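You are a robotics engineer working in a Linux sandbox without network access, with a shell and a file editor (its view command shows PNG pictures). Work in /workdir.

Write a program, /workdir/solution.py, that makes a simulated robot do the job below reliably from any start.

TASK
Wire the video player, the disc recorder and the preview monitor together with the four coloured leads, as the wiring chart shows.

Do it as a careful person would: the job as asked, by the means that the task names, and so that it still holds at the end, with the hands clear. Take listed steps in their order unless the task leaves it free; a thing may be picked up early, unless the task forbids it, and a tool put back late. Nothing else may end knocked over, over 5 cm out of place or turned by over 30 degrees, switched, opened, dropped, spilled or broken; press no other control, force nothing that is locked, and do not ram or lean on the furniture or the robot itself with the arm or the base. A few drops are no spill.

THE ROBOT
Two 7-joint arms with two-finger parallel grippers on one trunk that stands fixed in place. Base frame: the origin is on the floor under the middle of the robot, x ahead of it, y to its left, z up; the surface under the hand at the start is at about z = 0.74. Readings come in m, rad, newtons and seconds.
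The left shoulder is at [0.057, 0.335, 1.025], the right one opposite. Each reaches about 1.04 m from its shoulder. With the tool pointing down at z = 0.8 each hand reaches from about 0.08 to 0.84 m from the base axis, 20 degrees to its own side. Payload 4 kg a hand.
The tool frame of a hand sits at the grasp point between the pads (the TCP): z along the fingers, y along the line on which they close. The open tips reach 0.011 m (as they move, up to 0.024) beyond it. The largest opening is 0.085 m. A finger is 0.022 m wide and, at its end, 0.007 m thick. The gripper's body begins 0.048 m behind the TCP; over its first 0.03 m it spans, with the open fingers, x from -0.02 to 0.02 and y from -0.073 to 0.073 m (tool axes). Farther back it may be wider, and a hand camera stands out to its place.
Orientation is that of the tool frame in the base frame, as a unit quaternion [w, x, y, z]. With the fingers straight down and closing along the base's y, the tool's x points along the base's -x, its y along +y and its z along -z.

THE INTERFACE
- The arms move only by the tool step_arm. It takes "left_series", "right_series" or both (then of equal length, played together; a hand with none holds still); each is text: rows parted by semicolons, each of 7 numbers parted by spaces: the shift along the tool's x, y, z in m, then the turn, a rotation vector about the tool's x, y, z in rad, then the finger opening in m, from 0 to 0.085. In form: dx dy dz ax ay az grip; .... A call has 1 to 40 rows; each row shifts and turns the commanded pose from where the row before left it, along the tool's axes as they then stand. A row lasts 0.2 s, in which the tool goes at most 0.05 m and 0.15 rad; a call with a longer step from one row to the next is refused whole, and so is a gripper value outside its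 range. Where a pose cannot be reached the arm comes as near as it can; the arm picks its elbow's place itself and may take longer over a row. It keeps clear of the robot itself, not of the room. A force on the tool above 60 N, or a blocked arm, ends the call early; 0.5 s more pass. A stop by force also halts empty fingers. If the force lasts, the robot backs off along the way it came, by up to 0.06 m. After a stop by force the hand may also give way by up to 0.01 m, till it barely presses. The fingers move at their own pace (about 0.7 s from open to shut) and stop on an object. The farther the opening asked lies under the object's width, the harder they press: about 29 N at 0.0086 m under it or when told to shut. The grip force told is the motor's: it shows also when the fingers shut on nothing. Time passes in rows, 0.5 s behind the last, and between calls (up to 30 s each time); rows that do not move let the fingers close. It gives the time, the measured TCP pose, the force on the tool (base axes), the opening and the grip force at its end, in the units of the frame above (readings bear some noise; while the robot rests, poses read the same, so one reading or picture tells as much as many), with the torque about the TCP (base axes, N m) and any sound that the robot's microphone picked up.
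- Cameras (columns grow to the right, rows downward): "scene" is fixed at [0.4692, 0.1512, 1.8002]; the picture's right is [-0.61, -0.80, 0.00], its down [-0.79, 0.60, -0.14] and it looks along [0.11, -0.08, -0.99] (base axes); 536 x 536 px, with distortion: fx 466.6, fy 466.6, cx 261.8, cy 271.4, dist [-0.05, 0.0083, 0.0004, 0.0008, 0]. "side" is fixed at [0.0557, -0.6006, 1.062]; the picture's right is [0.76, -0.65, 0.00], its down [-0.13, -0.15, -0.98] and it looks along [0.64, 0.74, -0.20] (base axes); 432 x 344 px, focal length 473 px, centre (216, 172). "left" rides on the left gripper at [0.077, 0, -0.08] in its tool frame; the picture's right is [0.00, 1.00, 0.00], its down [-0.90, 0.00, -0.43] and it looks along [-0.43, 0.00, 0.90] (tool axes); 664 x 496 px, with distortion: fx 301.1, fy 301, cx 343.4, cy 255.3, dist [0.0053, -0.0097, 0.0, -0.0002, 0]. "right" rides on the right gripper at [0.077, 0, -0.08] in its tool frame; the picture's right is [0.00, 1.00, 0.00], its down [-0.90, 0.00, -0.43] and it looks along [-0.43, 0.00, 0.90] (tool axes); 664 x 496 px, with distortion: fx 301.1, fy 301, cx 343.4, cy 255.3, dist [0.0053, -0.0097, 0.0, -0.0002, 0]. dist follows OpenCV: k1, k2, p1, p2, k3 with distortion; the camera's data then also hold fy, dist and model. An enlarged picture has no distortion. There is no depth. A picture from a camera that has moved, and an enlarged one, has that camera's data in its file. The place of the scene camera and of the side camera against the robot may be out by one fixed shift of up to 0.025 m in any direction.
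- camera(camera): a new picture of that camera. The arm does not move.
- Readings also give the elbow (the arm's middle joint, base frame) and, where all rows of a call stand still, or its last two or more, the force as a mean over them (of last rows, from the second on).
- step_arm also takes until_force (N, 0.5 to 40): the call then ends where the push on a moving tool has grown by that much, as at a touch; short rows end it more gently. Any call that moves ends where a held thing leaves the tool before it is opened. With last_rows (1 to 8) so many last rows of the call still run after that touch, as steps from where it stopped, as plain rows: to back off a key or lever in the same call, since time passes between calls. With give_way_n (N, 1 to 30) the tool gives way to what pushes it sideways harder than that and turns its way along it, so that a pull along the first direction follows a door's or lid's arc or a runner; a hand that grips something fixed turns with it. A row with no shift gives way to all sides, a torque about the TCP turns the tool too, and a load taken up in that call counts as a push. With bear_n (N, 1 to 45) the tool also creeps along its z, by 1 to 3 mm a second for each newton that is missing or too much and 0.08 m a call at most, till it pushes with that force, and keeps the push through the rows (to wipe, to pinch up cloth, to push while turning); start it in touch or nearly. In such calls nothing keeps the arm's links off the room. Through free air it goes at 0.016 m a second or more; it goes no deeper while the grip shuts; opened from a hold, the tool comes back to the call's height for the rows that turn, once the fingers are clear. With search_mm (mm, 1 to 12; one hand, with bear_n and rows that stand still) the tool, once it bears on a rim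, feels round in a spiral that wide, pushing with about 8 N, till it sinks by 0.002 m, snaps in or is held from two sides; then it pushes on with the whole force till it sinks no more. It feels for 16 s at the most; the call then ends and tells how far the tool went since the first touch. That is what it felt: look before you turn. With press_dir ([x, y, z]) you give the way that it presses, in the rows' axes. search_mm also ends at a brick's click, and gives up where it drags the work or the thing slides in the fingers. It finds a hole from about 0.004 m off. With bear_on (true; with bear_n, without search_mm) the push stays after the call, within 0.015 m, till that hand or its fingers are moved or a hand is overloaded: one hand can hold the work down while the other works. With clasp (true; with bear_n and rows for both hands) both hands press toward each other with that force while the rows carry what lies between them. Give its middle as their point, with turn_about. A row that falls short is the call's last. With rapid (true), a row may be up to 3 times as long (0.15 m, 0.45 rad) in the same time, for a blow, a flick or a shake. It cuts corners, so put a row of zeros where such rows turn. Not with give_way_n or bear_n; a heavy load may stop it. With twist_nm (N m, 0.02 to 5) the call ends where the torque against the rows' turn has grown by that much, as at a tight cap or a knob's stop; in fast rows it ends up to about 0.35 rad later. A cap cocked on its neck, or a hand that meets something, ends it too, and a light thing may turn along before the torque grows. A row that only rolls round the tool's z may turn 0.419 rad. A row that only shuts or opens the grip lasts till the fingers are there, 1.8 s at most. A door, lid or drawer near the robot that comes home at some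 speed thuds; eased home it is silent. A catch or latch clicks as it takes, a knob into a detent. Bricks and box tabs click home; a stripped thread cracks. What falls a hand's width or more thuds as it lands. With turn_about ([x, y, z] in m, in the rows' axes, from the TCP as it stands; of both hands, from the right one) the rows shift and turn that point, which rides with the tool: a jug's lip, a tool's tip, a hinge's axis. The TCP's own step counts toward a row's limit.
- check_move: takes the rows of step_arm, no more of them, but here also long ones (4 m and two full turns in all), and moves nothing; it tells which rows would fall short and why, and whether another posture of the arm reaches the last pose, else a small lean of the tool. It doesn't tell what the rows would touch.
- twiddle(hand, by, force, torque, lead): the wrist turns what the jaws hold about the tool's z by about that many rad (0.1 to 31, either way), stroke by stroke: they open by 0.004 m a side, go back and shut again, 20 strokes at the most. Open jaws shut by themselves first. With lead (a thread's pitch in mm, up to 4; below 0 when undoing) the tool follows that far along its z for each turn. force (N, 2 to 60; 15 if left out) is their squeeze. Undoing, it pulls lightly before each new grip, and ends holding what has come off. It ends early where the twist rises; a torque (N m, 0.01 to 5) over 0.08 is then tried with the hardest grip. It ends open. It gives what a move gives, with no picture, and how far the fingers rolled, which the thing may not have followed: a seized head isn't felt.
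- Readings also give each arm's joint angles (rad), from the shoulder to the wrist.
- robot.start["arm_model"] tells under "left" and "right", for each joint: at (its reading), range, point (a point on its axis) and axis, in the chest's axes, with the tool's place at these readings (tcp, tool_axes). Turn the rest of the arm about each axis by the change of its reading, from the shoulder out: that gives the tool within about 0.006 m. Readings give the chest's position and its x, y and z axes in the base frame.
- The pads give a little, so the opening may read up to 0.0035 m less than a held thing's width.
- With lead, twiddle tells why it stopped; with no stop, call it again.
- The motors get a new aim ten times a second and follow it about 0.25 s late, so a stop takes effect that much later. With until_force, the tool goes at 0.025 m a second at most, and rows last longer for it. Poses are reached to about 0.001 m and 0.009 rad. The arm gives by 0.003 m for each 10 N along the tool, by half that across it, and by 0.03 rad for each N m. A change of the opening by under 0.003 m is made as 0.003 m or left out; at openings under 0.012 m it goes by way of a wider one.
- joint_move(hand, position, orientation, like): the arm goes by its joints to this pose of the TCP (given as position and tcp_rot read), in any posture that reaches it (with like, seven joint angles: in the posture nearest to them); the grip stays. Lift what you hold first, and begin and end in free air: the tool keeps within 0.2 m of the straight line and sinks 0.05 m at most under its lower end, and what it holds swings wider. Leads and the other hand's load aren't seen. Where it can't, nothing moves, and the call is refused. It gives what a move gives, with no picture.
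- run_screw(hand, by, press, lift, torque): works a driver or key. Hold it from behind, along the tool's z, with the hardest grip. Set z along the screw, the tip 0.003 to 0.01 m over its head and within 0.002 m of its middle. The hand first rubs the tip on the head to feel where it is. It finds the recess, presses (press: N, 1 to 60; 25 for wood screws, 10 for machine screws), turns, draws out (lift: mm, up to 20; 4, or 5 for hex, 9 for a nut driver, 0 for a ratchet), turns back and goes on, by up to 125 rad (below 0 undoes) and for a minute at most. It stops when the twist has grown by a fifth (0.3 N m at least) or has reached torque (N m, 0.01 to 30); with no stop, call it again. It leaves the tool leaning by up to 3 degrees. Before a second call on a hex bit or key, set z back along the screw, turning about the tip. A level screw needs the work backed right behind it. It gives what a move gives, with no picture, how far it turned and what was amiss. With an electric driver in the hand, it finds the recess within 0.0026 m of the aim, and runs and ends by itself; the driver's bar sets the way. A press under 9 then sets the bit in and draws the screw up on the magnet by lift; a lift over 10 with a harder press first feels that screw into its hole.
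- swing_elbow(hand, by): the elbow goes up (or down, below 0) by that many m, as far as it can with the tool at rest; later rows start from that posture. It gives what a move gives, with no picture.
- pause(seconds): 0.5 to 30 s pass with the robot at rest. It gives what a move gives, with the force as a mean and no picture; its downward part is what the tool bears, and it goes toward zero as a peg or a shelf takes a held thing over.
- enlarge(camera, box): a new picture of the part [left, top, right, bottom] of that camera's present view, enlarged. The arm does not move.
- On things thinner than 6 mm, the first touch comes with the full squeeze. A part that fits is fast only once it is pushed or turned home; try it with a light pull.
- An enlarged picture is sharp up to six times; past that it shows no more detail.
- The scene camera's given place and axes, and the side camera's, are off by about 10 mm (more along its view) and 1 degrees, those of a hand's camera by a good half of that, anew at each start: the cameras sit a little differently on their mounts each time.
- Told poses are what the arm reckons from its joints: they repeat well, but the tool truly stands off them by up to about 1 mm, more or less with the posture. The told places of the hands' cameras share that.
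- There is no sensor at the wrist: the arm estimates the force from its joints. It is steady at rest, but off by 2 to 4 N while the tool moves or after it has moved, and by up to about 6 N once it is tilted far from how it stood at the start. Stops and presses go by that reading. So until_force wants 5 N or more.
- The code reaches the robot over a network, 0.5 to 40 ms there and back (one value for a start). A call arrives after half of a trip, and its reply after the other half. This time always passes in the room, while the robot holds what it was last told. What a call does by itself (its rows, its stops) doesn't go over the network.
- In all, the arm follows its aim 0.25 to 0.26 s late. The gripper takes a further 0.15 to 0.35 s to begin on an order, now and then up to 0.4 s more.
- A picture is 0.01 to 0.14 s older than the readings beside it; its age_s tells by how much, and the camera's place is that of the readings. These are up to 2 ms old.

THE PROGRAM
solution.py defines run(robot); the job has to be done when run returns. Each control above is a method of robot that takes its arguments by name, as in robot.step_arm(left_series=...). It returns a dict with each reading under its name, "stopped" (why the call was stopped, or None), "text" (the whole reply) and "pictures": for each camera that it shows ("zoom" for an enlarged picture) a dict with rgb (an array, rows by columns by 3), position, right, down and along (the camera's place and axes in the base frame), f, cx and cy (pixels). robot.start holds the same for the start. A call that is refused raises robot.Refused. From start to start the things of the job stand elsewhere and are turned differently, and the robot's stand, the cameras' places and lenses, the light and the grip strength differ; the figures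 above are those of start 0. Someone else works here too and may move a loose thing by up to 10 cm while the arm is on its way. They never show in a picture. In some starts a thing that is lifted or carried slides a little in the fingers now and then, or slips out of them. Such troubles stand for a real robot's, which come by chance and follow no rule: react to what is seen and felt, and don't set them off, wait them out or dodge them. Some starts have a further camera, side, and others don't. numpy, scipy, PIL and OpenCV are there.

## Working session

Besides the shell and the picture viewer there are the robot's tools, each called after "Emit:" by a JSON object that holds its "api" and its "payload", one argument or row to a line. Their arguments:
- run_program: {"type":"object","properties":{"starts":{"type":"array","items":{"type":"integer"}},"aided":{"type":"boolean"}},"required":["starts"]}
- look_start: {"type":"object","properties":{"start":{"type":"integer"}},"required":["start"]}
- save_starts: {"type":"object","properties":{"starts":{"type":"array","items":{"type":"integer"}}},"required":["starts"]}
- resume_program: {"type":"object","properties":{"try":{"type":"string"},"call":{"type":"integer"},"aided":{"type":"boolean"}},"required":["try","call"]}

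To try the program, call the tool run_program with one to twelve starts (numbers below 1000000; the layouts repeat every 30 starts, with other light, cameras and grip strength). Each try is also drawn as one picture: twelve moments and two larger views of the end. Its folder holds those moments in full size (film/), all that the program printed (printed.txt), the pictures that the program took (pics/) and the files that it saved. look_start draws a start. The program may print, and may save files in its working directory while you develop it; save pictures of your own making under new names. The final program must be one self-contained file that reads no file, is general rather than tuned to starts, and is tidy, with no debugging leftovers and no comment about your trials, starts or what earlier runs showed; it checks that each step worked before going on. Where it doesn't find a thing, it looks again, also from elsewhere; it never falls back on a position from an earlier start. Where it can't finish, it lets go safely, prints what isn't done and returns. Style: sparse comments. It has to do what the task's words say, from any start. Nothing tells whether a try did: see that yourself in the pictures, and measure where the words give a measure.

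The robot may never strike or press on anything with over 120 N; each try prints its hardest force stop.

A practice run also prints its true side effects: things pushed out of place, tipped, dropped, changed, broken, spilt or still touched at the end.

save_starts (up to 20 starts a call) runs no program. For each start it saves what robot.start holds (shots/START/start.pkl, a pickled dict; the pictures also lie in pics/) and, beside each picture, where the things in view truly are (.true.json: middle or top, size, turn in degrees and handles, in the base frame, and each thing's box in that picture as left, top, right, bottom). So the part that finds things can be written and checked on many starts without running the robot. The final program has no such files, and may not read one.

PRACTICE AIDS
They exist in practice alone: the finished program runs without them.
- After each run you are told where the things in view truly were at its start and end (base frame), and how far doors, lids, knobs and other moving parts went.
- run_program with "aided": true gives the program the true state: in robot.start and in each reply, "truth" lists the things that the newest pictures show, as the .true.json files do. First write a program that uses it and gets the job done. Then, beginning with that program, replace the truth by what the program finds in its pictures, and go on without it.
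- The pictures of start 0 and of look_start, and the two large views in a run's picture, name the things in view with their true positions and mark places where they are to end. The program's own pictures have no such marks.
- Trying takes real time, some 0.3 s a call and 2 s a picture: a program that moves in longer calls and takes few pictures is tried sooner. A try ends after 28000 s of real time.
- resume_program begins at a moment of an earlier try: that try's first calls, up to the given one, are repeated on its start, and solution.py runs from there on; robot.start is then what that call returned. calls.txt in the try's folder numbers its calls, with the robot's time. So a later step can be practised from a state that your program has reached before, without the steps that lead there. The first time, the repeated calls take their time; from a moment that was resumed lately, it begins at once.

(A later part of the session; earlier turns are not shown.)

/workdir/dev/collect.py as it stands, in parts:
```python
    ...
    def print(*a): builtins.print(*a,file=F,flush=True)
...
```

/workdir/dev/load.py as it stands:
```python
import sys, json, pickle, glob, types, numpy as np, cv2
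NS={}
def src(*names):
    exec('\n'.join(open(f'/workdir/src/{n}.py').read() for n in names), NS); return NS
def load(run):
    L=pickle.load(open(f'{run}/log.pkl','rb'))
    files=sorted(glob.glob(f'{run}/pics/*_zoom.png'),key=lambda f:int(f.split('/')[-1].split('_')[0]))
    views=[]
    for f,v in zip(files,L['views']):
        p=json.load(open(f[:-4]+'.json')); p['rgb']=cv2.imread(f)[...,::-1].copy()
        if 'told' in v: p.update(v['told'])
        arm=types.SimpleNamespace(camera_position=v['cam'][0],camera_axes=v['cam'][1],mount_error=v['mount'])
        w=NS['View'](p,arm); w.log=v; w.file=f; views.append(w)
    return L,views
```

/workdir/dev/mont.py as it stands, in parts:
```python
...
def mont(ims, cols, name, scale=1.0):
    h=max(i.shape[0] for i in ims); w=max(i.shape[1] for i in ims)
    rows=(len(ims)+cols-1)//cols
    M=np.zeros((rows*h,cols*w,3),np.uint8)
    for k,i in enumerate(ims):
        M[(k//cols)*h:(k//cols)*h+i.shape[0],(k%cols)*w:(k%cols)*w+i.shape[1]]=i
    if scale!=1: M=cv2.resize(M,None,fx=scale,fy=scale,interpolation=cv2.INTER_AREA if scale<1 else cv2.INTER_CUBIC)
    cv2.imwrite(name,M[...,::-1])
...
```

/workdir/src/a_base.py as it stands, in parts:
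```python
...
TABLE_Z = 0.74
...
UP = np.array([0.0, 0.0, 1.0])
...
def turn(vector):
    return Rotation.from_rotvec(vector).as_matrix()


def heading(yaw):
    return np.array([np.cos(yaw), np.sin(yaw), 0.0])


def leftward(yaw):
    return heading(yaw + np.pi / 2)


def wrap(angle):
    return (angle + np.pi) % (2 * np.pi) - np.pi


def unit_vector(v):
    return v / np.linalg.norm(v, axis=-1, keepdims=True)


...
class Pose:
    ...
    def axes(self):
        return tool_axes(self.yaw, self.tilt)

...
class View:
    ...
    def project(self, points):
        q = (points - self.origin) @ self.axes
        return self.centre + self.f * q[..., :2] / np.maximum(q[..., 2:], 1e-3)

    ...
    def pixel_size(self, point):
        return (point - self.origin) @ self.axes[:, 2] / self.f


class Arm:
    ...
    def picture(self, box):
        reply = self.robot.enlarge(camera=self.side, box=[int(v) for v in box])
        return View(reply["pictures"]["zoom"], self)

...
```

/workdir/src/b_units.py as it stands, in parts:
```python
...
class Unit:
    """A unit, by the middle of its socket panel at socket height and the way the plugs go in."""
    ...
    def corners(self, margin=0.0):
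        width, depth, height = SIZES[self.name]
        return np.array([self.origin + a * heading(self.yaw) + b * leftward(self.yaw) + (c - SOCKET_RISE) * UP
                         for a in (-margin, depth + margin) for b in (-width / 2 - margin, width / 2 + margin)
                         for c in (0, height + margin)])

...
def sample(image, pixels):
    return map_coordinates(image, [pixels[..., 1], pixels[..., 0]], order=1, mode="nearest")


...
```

View /workdir/dev/v.png

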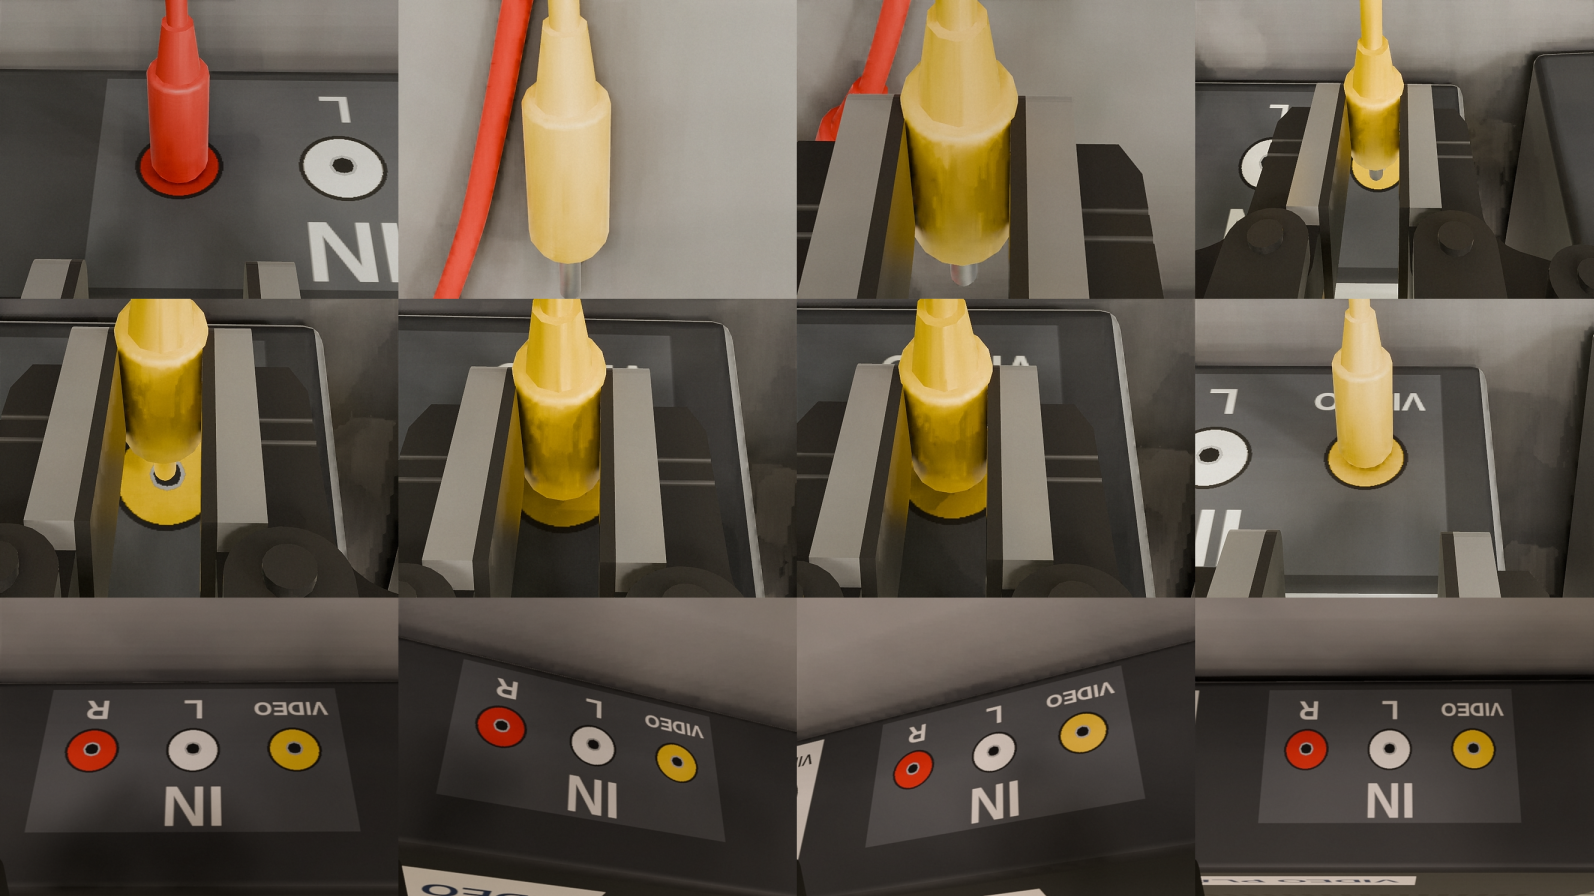

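```bash
cd /workdir && cat > src/c_plugs.py <<'E'


# A plug's convex parts, each as circles (place along the axis, radius).
BOOT = ((-0.027, 0.0031), (-0.015, 0.0043))
BODY = ((-0.015, 0.0053), (-0.014, 0.0061), (0.012, 0.0061), (0.013, 0.0053))
PIN = ((0.013, 0.0016), (0.027, 0.0016))
CORD = ((-0.040, 0.0022), (-0.027, 0.0022))
PLUG_RADIUS = 0.0061
TIP = 0.027
SEAT = 0.013


@dataclass
class Plug:
    """A plug by its middle and its axes, of which the first runs towards the pin."""
    colour: str
    centre: np.ndarray
    axes: np.ndarray

    @property
    def yaw(self):
        return np.arctan2(self.axes[1, 0], self.axes[0, 0])

    def point(self, along):
        return self.centre + along * self.axes[:, 0]

    def moved(self, x):
        return Plug(self.colour, self.centre + self.axes @ x[:3], self.axes @ turn([0, x[3], x[4]]))

    def carried(self, position, axes):
        return Plug(self.colour, position + axes @ self.centre, axes @ self.axes)

    def relative_to(self, position, axes):
        return Plug(self.colour, axes.T @ (self.centre - position), axes.T @ self.axes)


def tint(rgb, colour):
    """A grey picture in which things of that colour are bright."""
    r, g, b = np.moveaxis(rgb.astype(np.float32), 2, 0)
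    return {"yellow": np.minimum(r, g) - b, "red": r - g, "blue": b - r, "white": np.minimum(r, b)}[colour]


def outline(view, plug):
    """Points on the plug's outline in the view, in the plug's axes, and the outward normals in the picture."""
    around = np.linspace(0, 2 * np.pi, 48, endpoint=False)
    parts = []
    for part in (BOOT, BODY, PIN, CORD):
        local = np.concatenate([np.column_stack([0 * around + s, r * np.cos(around), r * np.sin(around)])
                                for s, r in part])
        pixels = view.project(plug.centre + local @ plug.axes.T).astype(np.float32)
        hull = cv2.convexHull(pixels, returnPoints=False)[:, 0]
        parts.append((local[hull], pixels[hull]))
    spacing = 0.0005 / view.pixel_size(plug.centre)
    points, normals = [], []
    for local, pixels in parts[:2]:
        edges = np.roll(pixels, -1, 0) - pixels
        run = np.r_[0, np.cumsum(np.linalg.norm(edges, axis=1))]
        for place in np.arange(0, run[-1], spacing):
            i = np.searchsorted(run, place, side="right") - 1
            part = (place - run[i]) / (run[i + 1] - run[i])
            pixel = tuple(map(float, pixels[i] + part * edges[i]))
            if all(other is pixels or cv2.pointPolygonTest(other, pixel, True) < -spacing for _, other in parts):
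                points.append(local[i] + part * (local[(i + 1) % len(local)] - local[i]))
                normals.append([edges[i, 1], -edges[i, 0]])
    return np.array(points), unit_vector(np.array(normals))


def fit_plug(view, plug, spread):
    """Fits the outline to the picture's edges. The spread bounds shift (3), pitch and yaw.

    Gives the plug and the share of its outline that was found, at the sides or at the ends if that is less.
    """
    size = view.pixel_size(plug.centre)
    field = cv2.GaussianBlur(tint(view.rgb, plug.colour), (0, 0), max(0.8, 0.00012 / size))
    x = np.zeros(5)
    for window in (0.003, 0.0015, 0.0008, 0.0008):
        local, normals = outline(view, plug.moved(x))

        def drawn(x):
            trial = plug.moved(x)
            return view.project(trial.centre + local @ trial.axes.T)

        steps = np.arange(-window, window, 0.00003) / size
        lines = drawn(x)[:, None] + normals[:, None] * steps[:, None]
        fall = (sample(field, lines - 0.0002 / size * normals[:, None])
                - sample(field, lines + 0.0002 / size * normals[:, None]))
        edges = lines[np.arange(len(lines)), fall.argmax(1)]
        strong = np.clip(fall.max(1) / max(8, 0.5 * np.median(fall.max(1))), 0, 1)
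        along = unit_vector(view.project(plug.moved(x).point(0.01)) - view.project(plug.moved(x).centre))
        ends = np.abs(normals @ along) > 0.5
        weights = strong * np.where(ends, 1.0, 0.5)

        def misses(x):
            return ((drawn(x) - edges) * normals).sum(1) * size

        x = least_squares(lambda x: np.r_[weights * misses(x) / (window / 4), x / spread], x, x_scale=spread,
                          loss="cauchy").x
    found = (np.abs(misses(x)) < 0.0004) & (strong > 0.6)
    return plug.moved(x), min(found[ends].mean(), found[~ends].mean())


class Plan:
    """The table from above at a millimetre a pixel, with the leads told apart by colour."""

    def __init__(self, views, middle, yaw, size, hidden):
        self.axes = turn(UP * yaw)
        self.corner = middle - self.axes @ [size[0] / 2, size[1] / 2, 0]
        self.corner[2] = TABLE_Z + PLUG_RADIUS
        rows, columns = np.mgrid[:int(size[1] * 1000), :int(size[0] * 1000)]
        points = self.place(np.stack([columns, rows], -1))
        rgb, self.seen = np.zeros((*rows.shape, 3), np.float32), np.zeros(rows.shape, bool)
        for view in views:
            clear = np.ones(view.rgb.shape[:2], np.uint8)
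            for solid in hidden:
                cv2.fillConvexPoly(clear, cv2.convexHull(view.project(solid).clip(-9999, 9999).astype(np.int32)), 0)
            pixels = view.project(points).astype(np.float32)
            seen = cv2.remap(clear, pixels, None, cv2.INTER_NEAREST) > 0
            if seen.any():
                smooth = cv2.GaussianBlur(view.rgb, (0, 0), max(0.5, 0.0004 / view.pixel_size(middle)))
                colours = cv2.remap(smooth, pixels, None, cv2.INTER_LINEAR, borderMode=cv2.BORDER_REPLICATE)[seen]
                rgb[seen] = colours / np.maximum(np.median(colours, axis=0), 1)
                self.seen |= seen
        rgb[~self.seen] = 1
        r, g, b = np.moveaxis(rgb, 2, 0)
        value, grey = rgb.max(2), rgb.min(2)
        vivid = (grey < 0.72 * value) & (value > 0.6)
        ground = cv2.medianBlur(np.clip(grey * 120, 0, 255).astype(np.uint8), 45) / 120
        self.masks = {"blue": vivid & (b == value), "red": vivid & (r == value) & (g < 0.62 * r),
                      "yellow": vivid & (b == grey) & (g >= 0.62 * r), "white": ~vivid & (grey > 1.09 * ground)}
        self.masks = {colour: cv2.morphologyEx(mask.astype(np.uint8), cv2.MORPH_OPEN, np.ones((2, 2), np.uint8))
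                      for colour, mask in self.masks.items()}
        self.leads = np.maximum.reduce(list(self.masks.values()))

    def place(self, pixels):
        return self.corner + 0.001 * pixels @ self.axes[:, :2].T

    def points(self, colour):
        return self.place(np.argwhere(self.masks[colour])[::3, ::-1])

    def plugs(self, colour):
        """The plugs of that colour, as (match, plug)."""
        along, across = (v.ravel() for v in np.mgrid[-26:22:2, -10:11:2])
        radius = np.select([along < -15, along < 14], [3.2, 5.8], -2)
        inside = np.abs(across) < radius - 0.5
        outside = (np.abs(across) > radius + 2) & ((along < 12) | (along > 16))
        weights = inside / inside.sum() - outside / outside.sum()
        yaws = np.radians(np.arange(0, 360, 5))[:, None]
        pattern = np.stack([along * np.cos(yaws) - across * np.sin(yaws), along * np.sin(yaws) + across * np.cos(yaws)], -1)
        mask = self.masks[colour]
        field = np.where(mask, 1, 0.3 * self.leads + 0.5 * ~self.seen).astype(np.float32)
        depth = cv2.distanceTransform(mask, cv2.DIST_L2, 5)
        spots = np.argwhere((depth > 3.9) & (depth < 10) & (depth > cv2.dilate(depth, np.ones((5, 5))) - 0.7))[:, ::-1]
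        spots = spots[::1 + len(spots) // 1500]
        matches = np.array([sample(field, spot + pattern) @ weights for spot in spots]).reshape(-1, len(yaws))
        found = []
        for index in np.argsort(-matches.max(1)):
            match, centre = matches[index].max(), self.place(spots[index])
            if match > 0.6 and all(np.linalg.norm(centre - other.centre) > 0.012 for _, other in found):
                found.append((match, Plug(colour, centre, self.axes @ turn(UP * yaws[matches[index].argmax()]))))
        return found
E
cat > dev/t_plan.py <<'E'
import sys,time; sys.path.insert(0,'/workdir/dev')
from load import *; from mont import mont
N=src('a_base','b_units','c_plugs'); globals().update({k:v for k,v in N.items() if not k.startswith('__')})
ims=[]
COL={'yellow':(255,220,0),'red':(255,0,0),'blue':(0,100,255),'white':(255,255,255)}
for run in sorted(glob.glob('runs/010_*'))+glob.glob('runs/009_*'):
    L,V=load(run)
    units={k:Unit(k,*v) for k,v in L['units'].items()}; rec=units['recorder']
    over=[v for v in V if v.log['box'][1]==25]
    for k,side in enumerate((0.33,-0.17)):
        views=over[2*k:2*k+2]; t=time.time()
        plan=Plan(views,rec.origin+leftward(rec.yaw)*side-heading(rec.yaw)*0.17,rec.yaw,(0.4,0.9),[u.corners(0.012) for u in units.values()])
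        truth={tuple(t['centre']):t for v in views for t in v.log['truth'] if 'plug' in t['name']}
        im=np.zeros((*plan.seen.shape,3),np.uint8); im[plan.seen]=60
        out=[]
        for c in COL:
            im[plan.masks[c]>0]=COL[c]
            T=[t for t in truth.values() if c in t['name']]
            for m,p in plan.plugs(c):
                d=[np.linalg.norm(p.centre-t['centre']) for t in T]
                if d and min(d)<0.01:
                    t_=T.pop(int(np.argmin(d))); out.append(f"{c[0]} {m:.2f} {min(d)*1e3:.0f}mm {np.degrees(wrap(p.yaw-np.radians(t_['yaw']+90))):.0f}d")
                else: out.append(f"FALSE {c} {m:.2f} {p.centre.round(2)} {min(d+[1])*1e3:.0f}")
            out+= [f"MISS {c} {t_['centre']}" for t_ in T]
        print(run[5:],k,f'{time.time()-t:.1f}s',' | '.join(out)); ims.append(np.rot90(im))
mont(ims,4,'dev/v.png',0.5)
E
python dev/t_plan.py
```

```text
010_start0 0 0.3s y 0.73 2mm -2d | FALSE yellow 0.69 [0.5  0.02 0.75] 90 | y 0.67 7mm 3d | r 0.98 1mm 1d | r 0.84 2mm 1d | FALSE red 0.77 [0.6  0.17 0.75] 1000 | FALSE red 0.72 [0.65 0.09 0.75] 1000 | MISS blue [0.647, -0.162, 0.746] | MISS blue [0.626, -0.25, 0.746] | w 1.00 1mm -1d | w 1.00 1mm -1d | FALSE white 0.86 [0.54 0.4  0.75] 1000 | FALSE white 0.81 [0.54 0.31 0.75] 1000
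010_start0 1 0.3s y 0.97 3mm 3d | y 0.85 2mm -2d | FALSE yellow 0.80 [0.5  0.02 0.75] 1000 | FALSE yellow 0.69 [0.49 0.11 0.75] 1000 | r 1.00 2mm 1d | r 1.00 2mm 1d | FALSE red 0.88 [0.66 0.09 0.75] 1000 | FALSE red 0.87 [0.61 0.17 0.75] 1000 | b 1.00 2mm -2d | b 1.00 2mm -2d | FALSE blue 0.87 [ 0.63 -0.16  0.75] 1000 | FALSE blue 0.80 [ 0.61 -0.25  0.75] 1000 | FALSE blue 0.68 [ 0.62 -0.16  0.75] 1000 | MISS white [0.555, 0.403, 0.746] | MISS white [0.557, 0.313, 0.746]
010_start1 0 0.2s y 0.96 4mm 0d | y 0.86 6mm 0d | FALSE yellow 0.82 [ 0.61 -0.02  0.75] 1000 | FALSE yellow 0.76 [ 0.58 -0.11  0.75] 1000 | FALSE yellow 0.68 [ 0.59 -0.02  0.75] 1000 | r 0.97 4mm 2d | r 0.78 6mm -2d | FALSE red 0.76 [ 0.54 -0.04  0.75] 1000 | FALSE red 0.71 [ 0.64 -0.16  0.75] 1000 | MISS blue [0.713, -0.366, 0.746] | MISS blue [0.692, -0.454, 0.746] | w 1.00 2mm 2d | w 0.99 2mm 2d | FALSE white 0.86 [0.57 0.19 0.75] 1000 | FALSE white 0.85 [0.62 0.26 0.75] 1000
010_start1 1 0.3s y 0.95 3mm 0d | y 0.85 2mm 0d | FALSE yellow 0.81 [ 0.58 -0.12  0.75] 1000 | FALSE yellow 0.75 [ 0.6  -0.02  0.75] 1000 | FALSE yellow 0.63 [ 0.61 -0.12  0.75] 1000 | r 1.00 2mm -2d | r 0.95 1mm -3d | FALSE red 0.87 [ 0.64 -0.16  0.75] 1000 | FALSE red 0.82 [ 0.54 -0.04  0.75] 1000 | b 0.98 3mm -1d | b 0.90 4mm -1d | FALSE blue 0.84 [ 0.68 -0.45  0.75] 1000 | FALSE blue 0.82 [ 0.7  -0.36  0.75] 1000 | FALSE blue 0.70 [ 0.67 -0.45  0.75] 1000 | FALSE blue 0.69 [ 0.72 -0.37  0.75] 1000 | MISS white [0.634, 0.251, 0.746] | MISS white [0.58, 0.18, 0.746]
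010_start2 0 0.4s y 0.93 1mm -3d | y 0.85 2mm -3d | FALSE yellow 0.81 [0.57 0.1  0.75] 1000 | FALSE yellow 0.78 [0.57 0.01 0.75] 1000 | FALSE yellow 0.75 [0.56 0.01 0.75] 1000 | FALSE yellow 0.73 [0.54 0.01 0.75] 1000 | FALSE yellow 0.70 [0.46 0.   0.75] 1000 | FALSE yellow 0.69 [0.5  0.01 0.75] 1000 | FALSE yellow 0.67 [0.51 0.01 0.75] 1000 | FALSE yellow 0.64 [0.44 0.   0.75] 1000 | FALSE yellow 0.64 [0.55 0.1  0.75] 1000 | r 0.77 1mm -1d | FALSE red 0.75 [ 0.64 -0.19  0.75] 94 | FALSE red 0.70 [ 0.63 -0.18  0.75] 96 | MISS red [0.637, -0.28, 0.746] | b 0.73 3mm -1d | FALSE blue 0.68 [ 0.5  -0.14  0.75] 94 | MISS blue [0.526, -0.235, 0.746] | w 0.99 2mm 3d | w 0.99 2mm -2d | FALSE white 0.91 [0.57 0.13 0.75] 1000 | FALSE white 0.84 [0.51 0.18 0.75] 1000 | FALSE white 0.76 [0.55 0.25 0.75] 1000 | FALSE white 0.74 [0.59 0.13 0.75] 1000 | FALSE white 0.64 [ 0.44 -0.16  0.75] 1000
010_start2 1 0.3s y 0.86 3mm 2d | FALSE yellow 0.76 [0.57 0.01 0.75] 90 | FALSE yellow 0.68 [0.56 0.01 0.75] 93 | MISS yellow [0.581, 0.104, 0.746] | r 1.00 1mm -1d | r 0.99 3mm -1d | FALSE red 0.87 [ 0.65 -0.19  0.75] 1000 | FALSE red 0.87 [ 0.63 -0.28  0.75] 1000 | FALSE red 0.70 [ 0.63 -0.19  0.75] 1000 | b 1.00 2mm -1d | b 1.00 2mm -1d | FALSE blue 0.91 [ 0.52 -0.23  0.75] 1000 | FALSE blue 0.88 [ 0.51 -0.14  0.75] 1000 | FALSE blue 0.69 [ 0.5  -0.24  0.75] 1000 | MISS white [0.567, 0.245, 0.746] | MISS white [0.521, 0.168, 0.746]
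010_start29 0 0.2s y 0.99 2mm -1d | y 0.98 3mm -1d | FALSE yellow 0.85 [0.46 0.5  0.75] 1000 | FALSE yellow 0.84 [0.49 0.42 0.75] 1000 | FALSE yellow 0.71 [0.48 0.41 0.75] 1000 | r 0.95 2mm -1d | r 0.78 1mm -6d | FALSE red 0.77 [0.57 0.41 0.75] 1000 | FALSE red 0.71 [0.64 0.35 0.75] 1000 | MISS blue [0.68, 0.233, 0.746] | MISS blue [0.767, 0.21, 0.746] | w 1.00 3mm 1d | w 1.00 3mm 0d | FALSE white 0.84 [0.39 0.42 0.75] 1000 | FALSE white 0.82 [0.35 0.5  0.75] 1000
010_start29 1 0.3s y 0.84 1mm -1d | FALSE yellow 0.76 [0.49 0.41 0.75] 91 | FALSE yellow 0.72 [0.46 0.5  0.75] 20 | y 0.71 1mm -1d | FALSE yellow 0.68 [0.43 0.39 0.75] 1000 | FALSE yellow 0.65 [0.44 0.49 0.75] 1000 | r 1.00 2mm -1d | r 1.00 2mm -1d | FALSE red 0.86 [0.58 0.41 0.75] 1000 | FALSE red 0.84 [0.64 0.35 0.75] 1000 | b 1.00 2mm 0d | b 1.00 2mm -1d | FALSE blue 0.85 [0.68 0.22 0.75] 1000 | FALSE blue 0.84 [0.77 0.2  0.75] 1000 | FALSE white 0.71 [0.64 0.05 0.75] 447 | FALSE white 0.71 [0.66 0.03 0.75] 478 | FALSE white 0.66 [0.65 0.04 0.75] 460 | MISS white [0.362, 0.503, 0.746] | MISS white [0.396, 0.426, 0.747]
010_start3 0 0.7s y 0.96 2mm 0d | y 0.90 0mm 0d | FALSE yellow 0.81 [0.55 0.16 0.75] 1000 | FALSE yellow 0.78 [0.56 0.07 0.75] 1000 | FALSE yellow 0.71 [0.55 0.07 0.75] 1000 | FALSE yellow 0.69 [0.53 0.07 0.75] 1000 | FALSE yellow 0.66 [0.5  0.07 0.75] 1000 | r 0.94 1mm 1d | r 0.82 1mm 1d | FALSE red 0.81 [ 0.61 -0.06  0.75] 1000 | FALSE red 0.73 [ 0.59 -0.15  0.75] 1000 | FALSE red 0.66 [ 0.6  -0.06  0.75] 1000 | b 0.90 2mm -2d | b 0.81 2mm -2d | FALSE blue 0.77 [ 0.54 -0.08  0.75] 1000 | FALSE blue 0.73 [ 0.51 -0.17  0.75] 1000 | w 1.00 1mm 0d | w 1.00 1mm 0d | FALSE white 0.94 [0.43 0.17 0.75] 1000 | FALSE white 0.91 [ 0.49 -0.05  0.75] 1000 | FALSE white 0.91 [0.46 0.17 0.75] 1000 | FALSE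 white 0.91 [0.47 0.17 0.75] 1000 | FALSE white 0.90 [ 0.47 -0.13  0.75] 1000 | FALSE white 0.89 [ 0.48 -0.04  0.75] 1000 | FALSE white 0.89 [ 0.5  -0.14  0.75] 1000 | FALSE white 0.88 [ 0.52 -0.05  0.75] 1000 | FALSE white 0.88 [0.59 0.3  0.75] 1000 | FALSE white 0.88 [ 0.56 -0.07  0.75] 1000 | FALSE white 0.87 [ 0.5  -0.05  0.75] 1000 | FALSE white 0.86 [ 0.54 -0.06  0.75] 1000 | FALSE white 0.86 [0.57 0.22 0.75] 1000 | FALSE white 0.86 [ 0.57 -0.07  0.75] 1000 | FALSE white 0.86 [ 0.54 -0.15  0.75] 1000 | FALSE white 0.85 [ 0.49 -0.14  0.75] 1000 | FALSE white 0.85 [ 0.55 -0.16  0.75] 1000 | FALSE white 0.85 [0.44 0.17 0.75] 1000 | FALSE white 0.84 [0.38 0.16 0.75] 1000 | FALSE white 0.84 [ 0.51 -0.14  0.75] 1000 | FALSE white 0.83 [ 0.53 -0.15  0.75] 1000 | FALSE white 0.83 [0.49 0.17 0.75] 1000 | FALSE white 0.82 [ 0.55 -0.06  0.75] 1000 | FALSE white 0.81 [ 0.47 -0.04  0.75] 1000 | FALSE white 0.80 [0.38 0.14 0.75] 1000 | FALSE white 0.67 [0.37 0.39 0.75] 1000
010_start3 1 0.5s y 0.84 3mm 0d | FALSE yellow 0.75 [0.56 0.07 0.75] 94 | MISS yellow [0.564, 0.162, 0.746] | r 1.00 0mm 1d | r 1.00 1mm 1d | FALSE red 0.80 [ 0.59 -0.15  0.75] 1000 | FALSE red 0.79 [ 0.61 -0.06  0.75] 1000 | b 0.96 1mm -2d | b 0.93 1mm 3d | FALSE blue 0.81 [ 0.51 -0.17  0.75] 1000 | FALSE blue 0.75 [ 0.54 -0.08  0.75] 1000 | FALSE white 0.90 [ 0.47 -0.14  0.75] 368 | FALSE white 0.89 [ 0.5  -0.15  0.75] 368 | FALSE white 0.89 [ 0.49 -0.14  0.75] 368 | FALSE white 0.89 [ 0.55 -0.16  0.75] 374 | FALSE white 0.87 [ 0.54 -0.16  0.75] 371 | FALSE white 0.87 [ 0.58 -0.08  0.75] 290 | FALSE white 0.86 [ 0.5  -0.05  0.75] 280 | FALSE white 0.84 [ 0.51 -0.15  0.75] 368 | FALSE white 0.84 [ 0.57 -0.07  0.75] 285 | FALSE white 0.83 [ 0.51 -0.06  0.75] 279 | FALSE white 0.83 [ 0.52 -0.15  0.75] 369 | FALSE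 white 0.83 [ 0.55 -0.07  0.75] 282 | FALSE white 0.83 [ 0.48 -0.05  0.75] 281 | FALSE white 0.82 [ 0.52 -0.06  0.75] 279 | FALSE white 0.80 [ 0.54 -0.06  0.75] 280 | FALSE white 0.60 [ 0.47 -0.05  0.75] 282 | FALSE white 0.60 [0.42 0.06 0.75] 215 | MISS white [0.596, 0.301, 0.746] | MISS white [0.577, 0.213, 0.746]
010_start4 0 0.3s y 0.98 2mm -1d | y 0.89 4mm -1d | FALSE yellow 0.81 [0.51 0.02 0.75] 1000 | FALSE yellow 0.78 [ 0.54 -0.06  0.75] 1000 | r 0.91 4mm -0d | FALSE red 0.77 [ 0.56 -0.14  0.75] 93 | r 0.71 7mm -1d | FALSE red 0.64 [ 0.55 -0.22  0.75] 1000 | FALSE blue 0.74 [ 0.62 -0.27  0.75] 12 | FALSE blue 0.66 [ 0.47 -0.18  0.75] 181 | FALSE blue 0.65 [ 0.6  -0.26  0.75] 26 | MISS blue [0.623, -0.282, 0.746] | MISS blue [0.575, -0.357, 0.746] | w 1.00 2mm 1d | w 0.99 2mm 1d | FALSE white 0.87 [0.54 0.21 0.75] 1000 | FALSE white 0.86 [0.53 0.13 0.75] 1000 | FALSE white 0.61 [ 0.61 -0.28  0.75] 1000
010_start4 1 0.3s y 0.98 2mm -1d | y 0.93 2mm -1d | FALSE yellow 0.82 [ 0.55 -0.06  0.75] 1000 | FALSE yellow 0.76 [0.51 0.02 0.75] 1000 | r 1.00 2mm -0d | r 0.96 2mm -1d | FALSE red 0.88 [ 0.56 -0.22  0.75] 1000 | FALSE red 0.88 [ 0.57 -0.14  0.75] 1000 | b 1.00 3mm 1d | b 0.99 4mm 1d | FALSE blue 0.80 [ 0.56 -0.35  0.75] 1000 | FALSE blue 0.78 [ 0.61 -0.27  0.75] 1000 | FALSE white 0.92 [ 0.47 -0.21  0.75] 337 | FALSE white 0.89 [ 0.48 -0.21  0.75] 335 | FALSE white 0.76 [ 0.49 -0.21  0.75] 335 | FALSE white 0.75 [ 0.42 -0.24  0.75] 380 | FALSE white 0.71 [ 0.46 -0.21  0.75] 339 | FALSE white 0.64 [ 0.42 -0.25  0.75] 393 | MISS white [0.551, 0.211, 0.746] | MISS white [0.539, 0.122, 0.746]
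010_start5 0 0.3s y 0.87 5mm -3d | y 0.76 6mm 2d | FALSE yellow 0.71 [0.48 0.08 0.75] 1000 | FALSE yellow 0.65 [ 0.46 -0.    0.75] 1000 | r 0.96 5mm 2d | r 0.85 6mm -0d | FALSE red 0.79 [0.57 0.05 0.75] 1000 | FALSE red 0.77 [ 0.55 -0.04  0.75] 1000 | FALSE red 0.65 [0.56 0.05 0.75] 1000 | MISS blue [0.503, -0.123, 0.746] | MISS blue [0.548, -0.201, 0.746] | w 1.00 3mm 1d | w 1.00 2mm 1d | FALSE white 0.85 [0.41 0.01 0.75] 1000 | FALSE white 0.83 [0.42 0.   0.75] 1000 | FALSE white 0.80 [ 0.44 -0.    0.75] 1000 | FALSE white 0.80 [0.54 0.35 0.75] 1000 | FALSE white 0.78 [ 0.45 -0.01  0.75] 1000 | FALSE white 0.76 [0.49 0.27 0.75] 1000 | FALSE white 0.69 [0.44 0.09 0.75] 1000
010_start5 1 0.4s y 0.91 2mm 2d | y 0.85 3mm 2d | FALSE yellow 0.77 [ 0.46 -0.    0.75] 1000 | FALSE yellow 0.76 [0.48 0.08 0.75] 1000 | FALSE yellow 0.63 [0.47 0.08 0.75] 1000 | r 0.99 2mm -0d | r 0.97 1mm 2d | FALSE red 0.87 [ 0.55 -0.04  0.75] 1000 | FALSE red 0.83 [0.57 0.04 0.75] 1000 | FALSE red 0.71 [ 0.54 -0.04  0.75] 1000 | FALSE red 0.70 [0.56 0.05 0.75] 1000 | b 1.00 2mm -0d | b 1.00 1mm -0d | FALSE blue 0.86 [ 0.54 -0.21  0.75] 1000 | FALSE blue 0.85 [ 0.49 -0.13  0.75] 1000 | FALSE white 0.90 [ 0.41 -0.    0.75] 280 | FALSE white 0.87 [ 0.45 -0.01  0.75] 283 | FALSE white 0.87 [ 0.42 -0.01  0.75] 280 | FALSE white 0.86 [ 0.43 -0.01  0.75] 282 | FALSE white 0.84 [0.44 0.08 0.75] 195 | FALSE white 0.80 [0.45 0.08 0.75] 193 | FALSE white 0.73 [ 0.46 -0.02  0.75] 285 | FALSE white 0.64 [0.4  0.   0.75] 279 | MISS white [0.554, 0.339, 0.746] | MISS white [0.507, 0.262, 0.746]
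010_start6 0 0.3s y 0.94 3mm 1d | y 0.90 4mm 1d | FALSE yellow 0.80 [0.5  0.06 0.75] 1000 | FALSE yellow 0.79 [ 0.48 -0.03  0.75] 1000 | r 0.96 3mm 1d | r 0.91 3mm 1d | FALSE red 0.80 [ 0.59 -0.01  0.75] 1000 | FALSE red 0.80 [ 0.58 -0.1   0.75] 1000 | MISS blue [0.498, -0.255, 0.746] | MISS blue [0.538, -0.335, 0.746] | w 0.99 1mm 2d | w 0.98 1mm -3d | FALSE white 0.95 [ 0.44 -0.    0.75] 1000 | FALSE white 0.88 [ 0.45 -0.    0.75] 1000 | FALSE white 0.84 [0.53 0.23 0.75] 1000 | FALSE white 0.78 [0.48 0.16 0.75] 1000 | FALSE white 0.71 [ 0.48 -0.    0.75] 1000
010_start6 1 0.3s y 0.89 3mm 1d | y 0.79 4mm 1d | FALSE yellow 0.74 [ 0.48 -0.03  0.75] 1000 | FALSE yellow 0.72 [0.5  0.06 0.75] 1000 | r 1.00 2mm 1d | r 0.97 3mm 1d | FALSE red 0.81 [ 0.6  -0.01  0.75] 1000 | FALSE red 0.77 [ 0.58 -0.1   0.75] 1000 | FALSE red 0.68 [ 0.59 -0.01  0.75] 1000 | b 1.00 2mm -1d | b 1.00 2mm -1d | FALSE blue 0.87 [ 0.49 -0.26  0.75] 1000 | FALSE blue 0.87 [ 0.53 -0.34  0.75] 1000 | FALSE blue 0.70 [ 0.52 -0.35  0.75] 1000 | FALSE white 0.89 [ 0.49 -0.01  0.75] 163 | FALSE white 0.89 [ 0.47 -0.01  0.75] 162 | FALSE white 0.89 [ 0.44 -0.01  0.75] 166 | FALSE white 0.86 [ 0.48 -0.01  0.75] 163 | FALSE white 0.84 [ 0.45 -0.01  0.75] 164 | MISS white [0.544, 0.224, 0.746] | MISS white [0.49, 0.152, 0.746]
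010_start7 0 0.3s y 0.98 1mm 0d | y 0.94 2mm -2d | FALSE yellow 0.80 [0.51 0.07 0.75] 1000 | FALSE yellow 0.77 [0.53 0.15 0.75] 1000 | r 1.00 3mm -1d | r 0.89 3mm -1d | FALSE red 0.81 [0.52 0.02 0.75] 1000 | FALSE red 0.77 [ 0.52 -0.07  0.75] 1000 | MISS blue [0.517, -0.228, 0.746] | MISS blue [0.561, -0.307, 0.746] | w 0.99 0mm 1d | w 0.98 1mm -1d | FALSE white 0.86 [0.53 0.22 0.75] 1000 | FALSE white 0.78 [0.49 0.29 0.75] 1000 | FALSE white 0.61 [0.53 0.05 0.75] 1000
010_start7 1 0.3s y 0.90 3mm 3d | y 0.80 2mm 0d | FALSE yellow 0.74 [0.51 0.07 0.75] 1000 | FALSE yellow 0.74 [0.52 0.14 0.75] 1000 | r 1.00 1mm -1d | r 0.97 1mm -1d | FALSE red 0.85 [0.52 0.02 0.75] 1000 | FALSE red 0.81 [ 0.52 -0.07  0.75] 1000 | FALSE red 0.68 [0.51 0.02 0.75] 1000 | b 1.00 1mm 0d | b 0.99 1mm 0d | FALSE blue 0.81 [ 0.55 -0.31  0.75] 1000 | FALSE blue 0.78 [ 0.5  -0.24  0.75] 1000 | FALSE white 0.83 [0.52 0.04 0.75] 185 | MISS white [0.5, 0.304, 0.746] | MISS white [0.542, 0.225, 0.746]
010_start8 0 0.3s y 0.92 5mm 1d | y 0.83 5mm 1d | FALSE yellow 0.76 [0.54 0.08 0.75] 1000 | FALSE yellow 0.74 [ 0.53 -0.    0.75] 1000 | FALSE yellow 0.66 [ 0.52 -0.    0.75] 1000 | FALSE yellow 0.63 [0.47 0.   0.75] 1000 | FALSE yellow 0.60 [0.45 0.   0.75] 1000 | r 0.96 4mm -1d | r 0.88 6mm -1d | FALSE red 0.85 [ 0.62 -0.01  0.75] 1000 | FALSE red 0.78 [ 0.59 -0.09  0.75] 1000 | FALSE red 0.70 [ 0.61 -0.    0.75] 1000 | FALSE red 0.69 [ 0.58 -0.08  0.75] 1000 | MISS blue [0.58, -0.166, 0.746] | MISS blue [0.598, -0.254, 0.746] | w 1.00 4mm 1d | w 1.00 4mm 1d | FALSE white 0.86 [0.63 0.33 0.75] 1000 | FALSE white 0.85 [0.63 0.42 0.75] 1000 | FALSE white 0.85 [0.55 0.02 0.75] 1000 | FALSE white 0.78 [0.56 0.01 0.75] 1000
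010_start8 1 0.4s y 0.98 0mm 1d | y 0.93 1mm 1d | FALSE yellow 0.83 [ 0.54 -0.01  0.75] 1000 | FALSE yellow 0.80 [0.55 0.08 0.75] 1000 | FALSE yellow 0.70 [ 0.53 -0.01  0.75] 1000 | FALSE yellow 0.66 [0.53 0.08 0.75] 1000 | r 0.99 2mm -1d | r 0.96 0mm -1d | FALSE red 0.80 [ 0.62 -0.01  0.75] 1000 | FALSE red 0.80 [ 0.59 -0.09  0.75] 1000 | FALSE red 0.70 [ 0.61 -0.    0.75] 1000 | b 1.00 0mm -1d | b 1.00 1mm -1d | FALSE blue 0.88 [ 0.57 -0.17  0.75] 1000 | FALSE blue 0.87 [ 0.58 -0.26  0.75] 1000 | FALSE white 0.79 [0.55 0.01 0.75] 334 | FALSE white 0.69 [0.56 0.   0.75] 334 | FALSE white 0.65 [ 0.46 -0.02  0.75] 391 | FALSE white 0.62 [ 0.39 -0.22  0.75] 605 | MISS white [0.647, 0.416, 0.746] | MISS white [0.646, 0.326, 0.746]
009_start18 0 0.3s y 0.99 2mm -0d | y 0.93 2mm -0d | FALSE yellow 0.83 [0.4  0.61 0.75] 1000 | FALSE yellow 0.77 [0.45 0.54 0.75] 1000 | FALSE yellow 0.70 [0.39 0.6  0.75] 1000 | FALSE yellow 0.67 [0.36 0.58 0.75] 1000 | FALSE yellow 0.66 [0.43 0.52 0.75] 1000 | FALSE yellow 0.66 [0.37 0.59 0.75] 1000 | r 0.79 1mm 1d | FALSE red 0.74 [0.56 0.4  0.75] 91 | FALSE red 0.71 [0.64 0.37 0.75] 20 | r 0.69 1mm 1d | MISS blue [0.719, 0.282, 0.746] | MISS blue [0.785, 0.221, 0.746] | w 0.98 3mm -2d | w 0.94 1mm -2d | FALSE white 0.83 [0.33 0.54 0.75] 1000 | FALSE white 0.76 [0.4  0.48 0.75] 1000 | FALSE white 0.66 [0.28 0.45 0.75] 1000
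009_start18 1 0.3s y 0.79 2mm -0d | FALSE yellow 0.76 [0.46 0.54 0.75] 91 | FALSE yellow 0.67 [0.45 0.53 0.75] 94 | MISS yellow [0.407, 0.618, 0.746] | r 1.00 2mm 1d | r 1.00 2mm 1d | FALSE red 0.86 [0.56 0.4  0.75] 1000 | FALSE red 0.83 [0.64 0.38 0.75] 1000 | b 1.00 2mm -2d | b 1.00 3mm -2d | FALSE blue 0.90 [0.71 0.28 0.75] 1000 | FALSE blue 0.83 [0.78 0.21 0.75] 1000 | w 0.94 3mm 3d | FALSE white 0.72 [0.4  0.48 0.75] 91 | FALSE white 0.69 [0.59 0.12 0.75] 498 | FALSE white 0.66 [0.62 0.1  0.75] 528 | FALSE white 0.63 [0.6  0.11 0.75] 510 | MISS white [0.34, 0.547, 0.746]
009_start15 0 0.2s y 0.94 5mm -2d | y 0.79 6mm 3d | FALSE yellow 0.78 [0.46 0.14 0.75] 1000 | FALSE yellow 0.73 [0.44 0.05 0.75] 1000 | FALSE yellow 0.68 [0.37 0.07 0.75] 1000 | FALSE yellow 0.60 [0.33 0.07 0.75] 1000 | r 0.79 4mm -2d | FALSE red 0.72 [0.51 0.03 0.75] 97 | FALSE red 0.71 [ 0.55 -0.05  0.75] 19 | r 0.70 6mm -2d | FALSE red 0.69 [ 0.52 -0.06  0.75] 1000 | MISS blue [0.547, -0.114, 0.746] | MISS blue [0.578, -0.198, 0.746] | w 1.00 3mm 2d | w 0.99 3mm 2d | FALSE white 0.87 [0.51 0.34 0.75] 1000 | FALSE white 0.81 [0.45 0.03 0.75] 1000 | FALSE white 0.80 [0.54 0.43 0.75] 1000 | FALSE white 0.62 [0.47 0.03 0.75] 1000
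009_start15 1 0.3s y 0.97 2mm -2d | y 0.93 2mm 3d | FALSE yellow 0.83 [0.44 0.04 0.75] 1000 | FALSE yellow 0.77 [0.46 0.13 0.75] 1000 | FALSE yellow 0.68 [0.43 0.04 0.75] 1000 | r 1.00 1mm -2d | r 1.00 1mm 3d | FALSE red 0.88 [0.52 0.03 0.75] 1000 | FALSE red 0.87 [ 0.56 -0.05  0.75] 1000 | b 1.00 1mm 2d | b 1.00 1mm 2d | FALSE blue 0.88 [ 0.53 -0.12  0.75] 1000 | FALSE blue 0.85 [ 0.57 -0.2   0.75] 1000 | FALSE blue 0.71 [ 0.55 -0.21  0.75] 1000 | FALSE white 0.78 [0.45 0.01 0.75] 327 | FALSE white 0.71 [0.46 0.02 0.75] 323 | MISS white [0.554, 0.417, 0.746] | MISS white [0.516, 0.335, 0.746]
```

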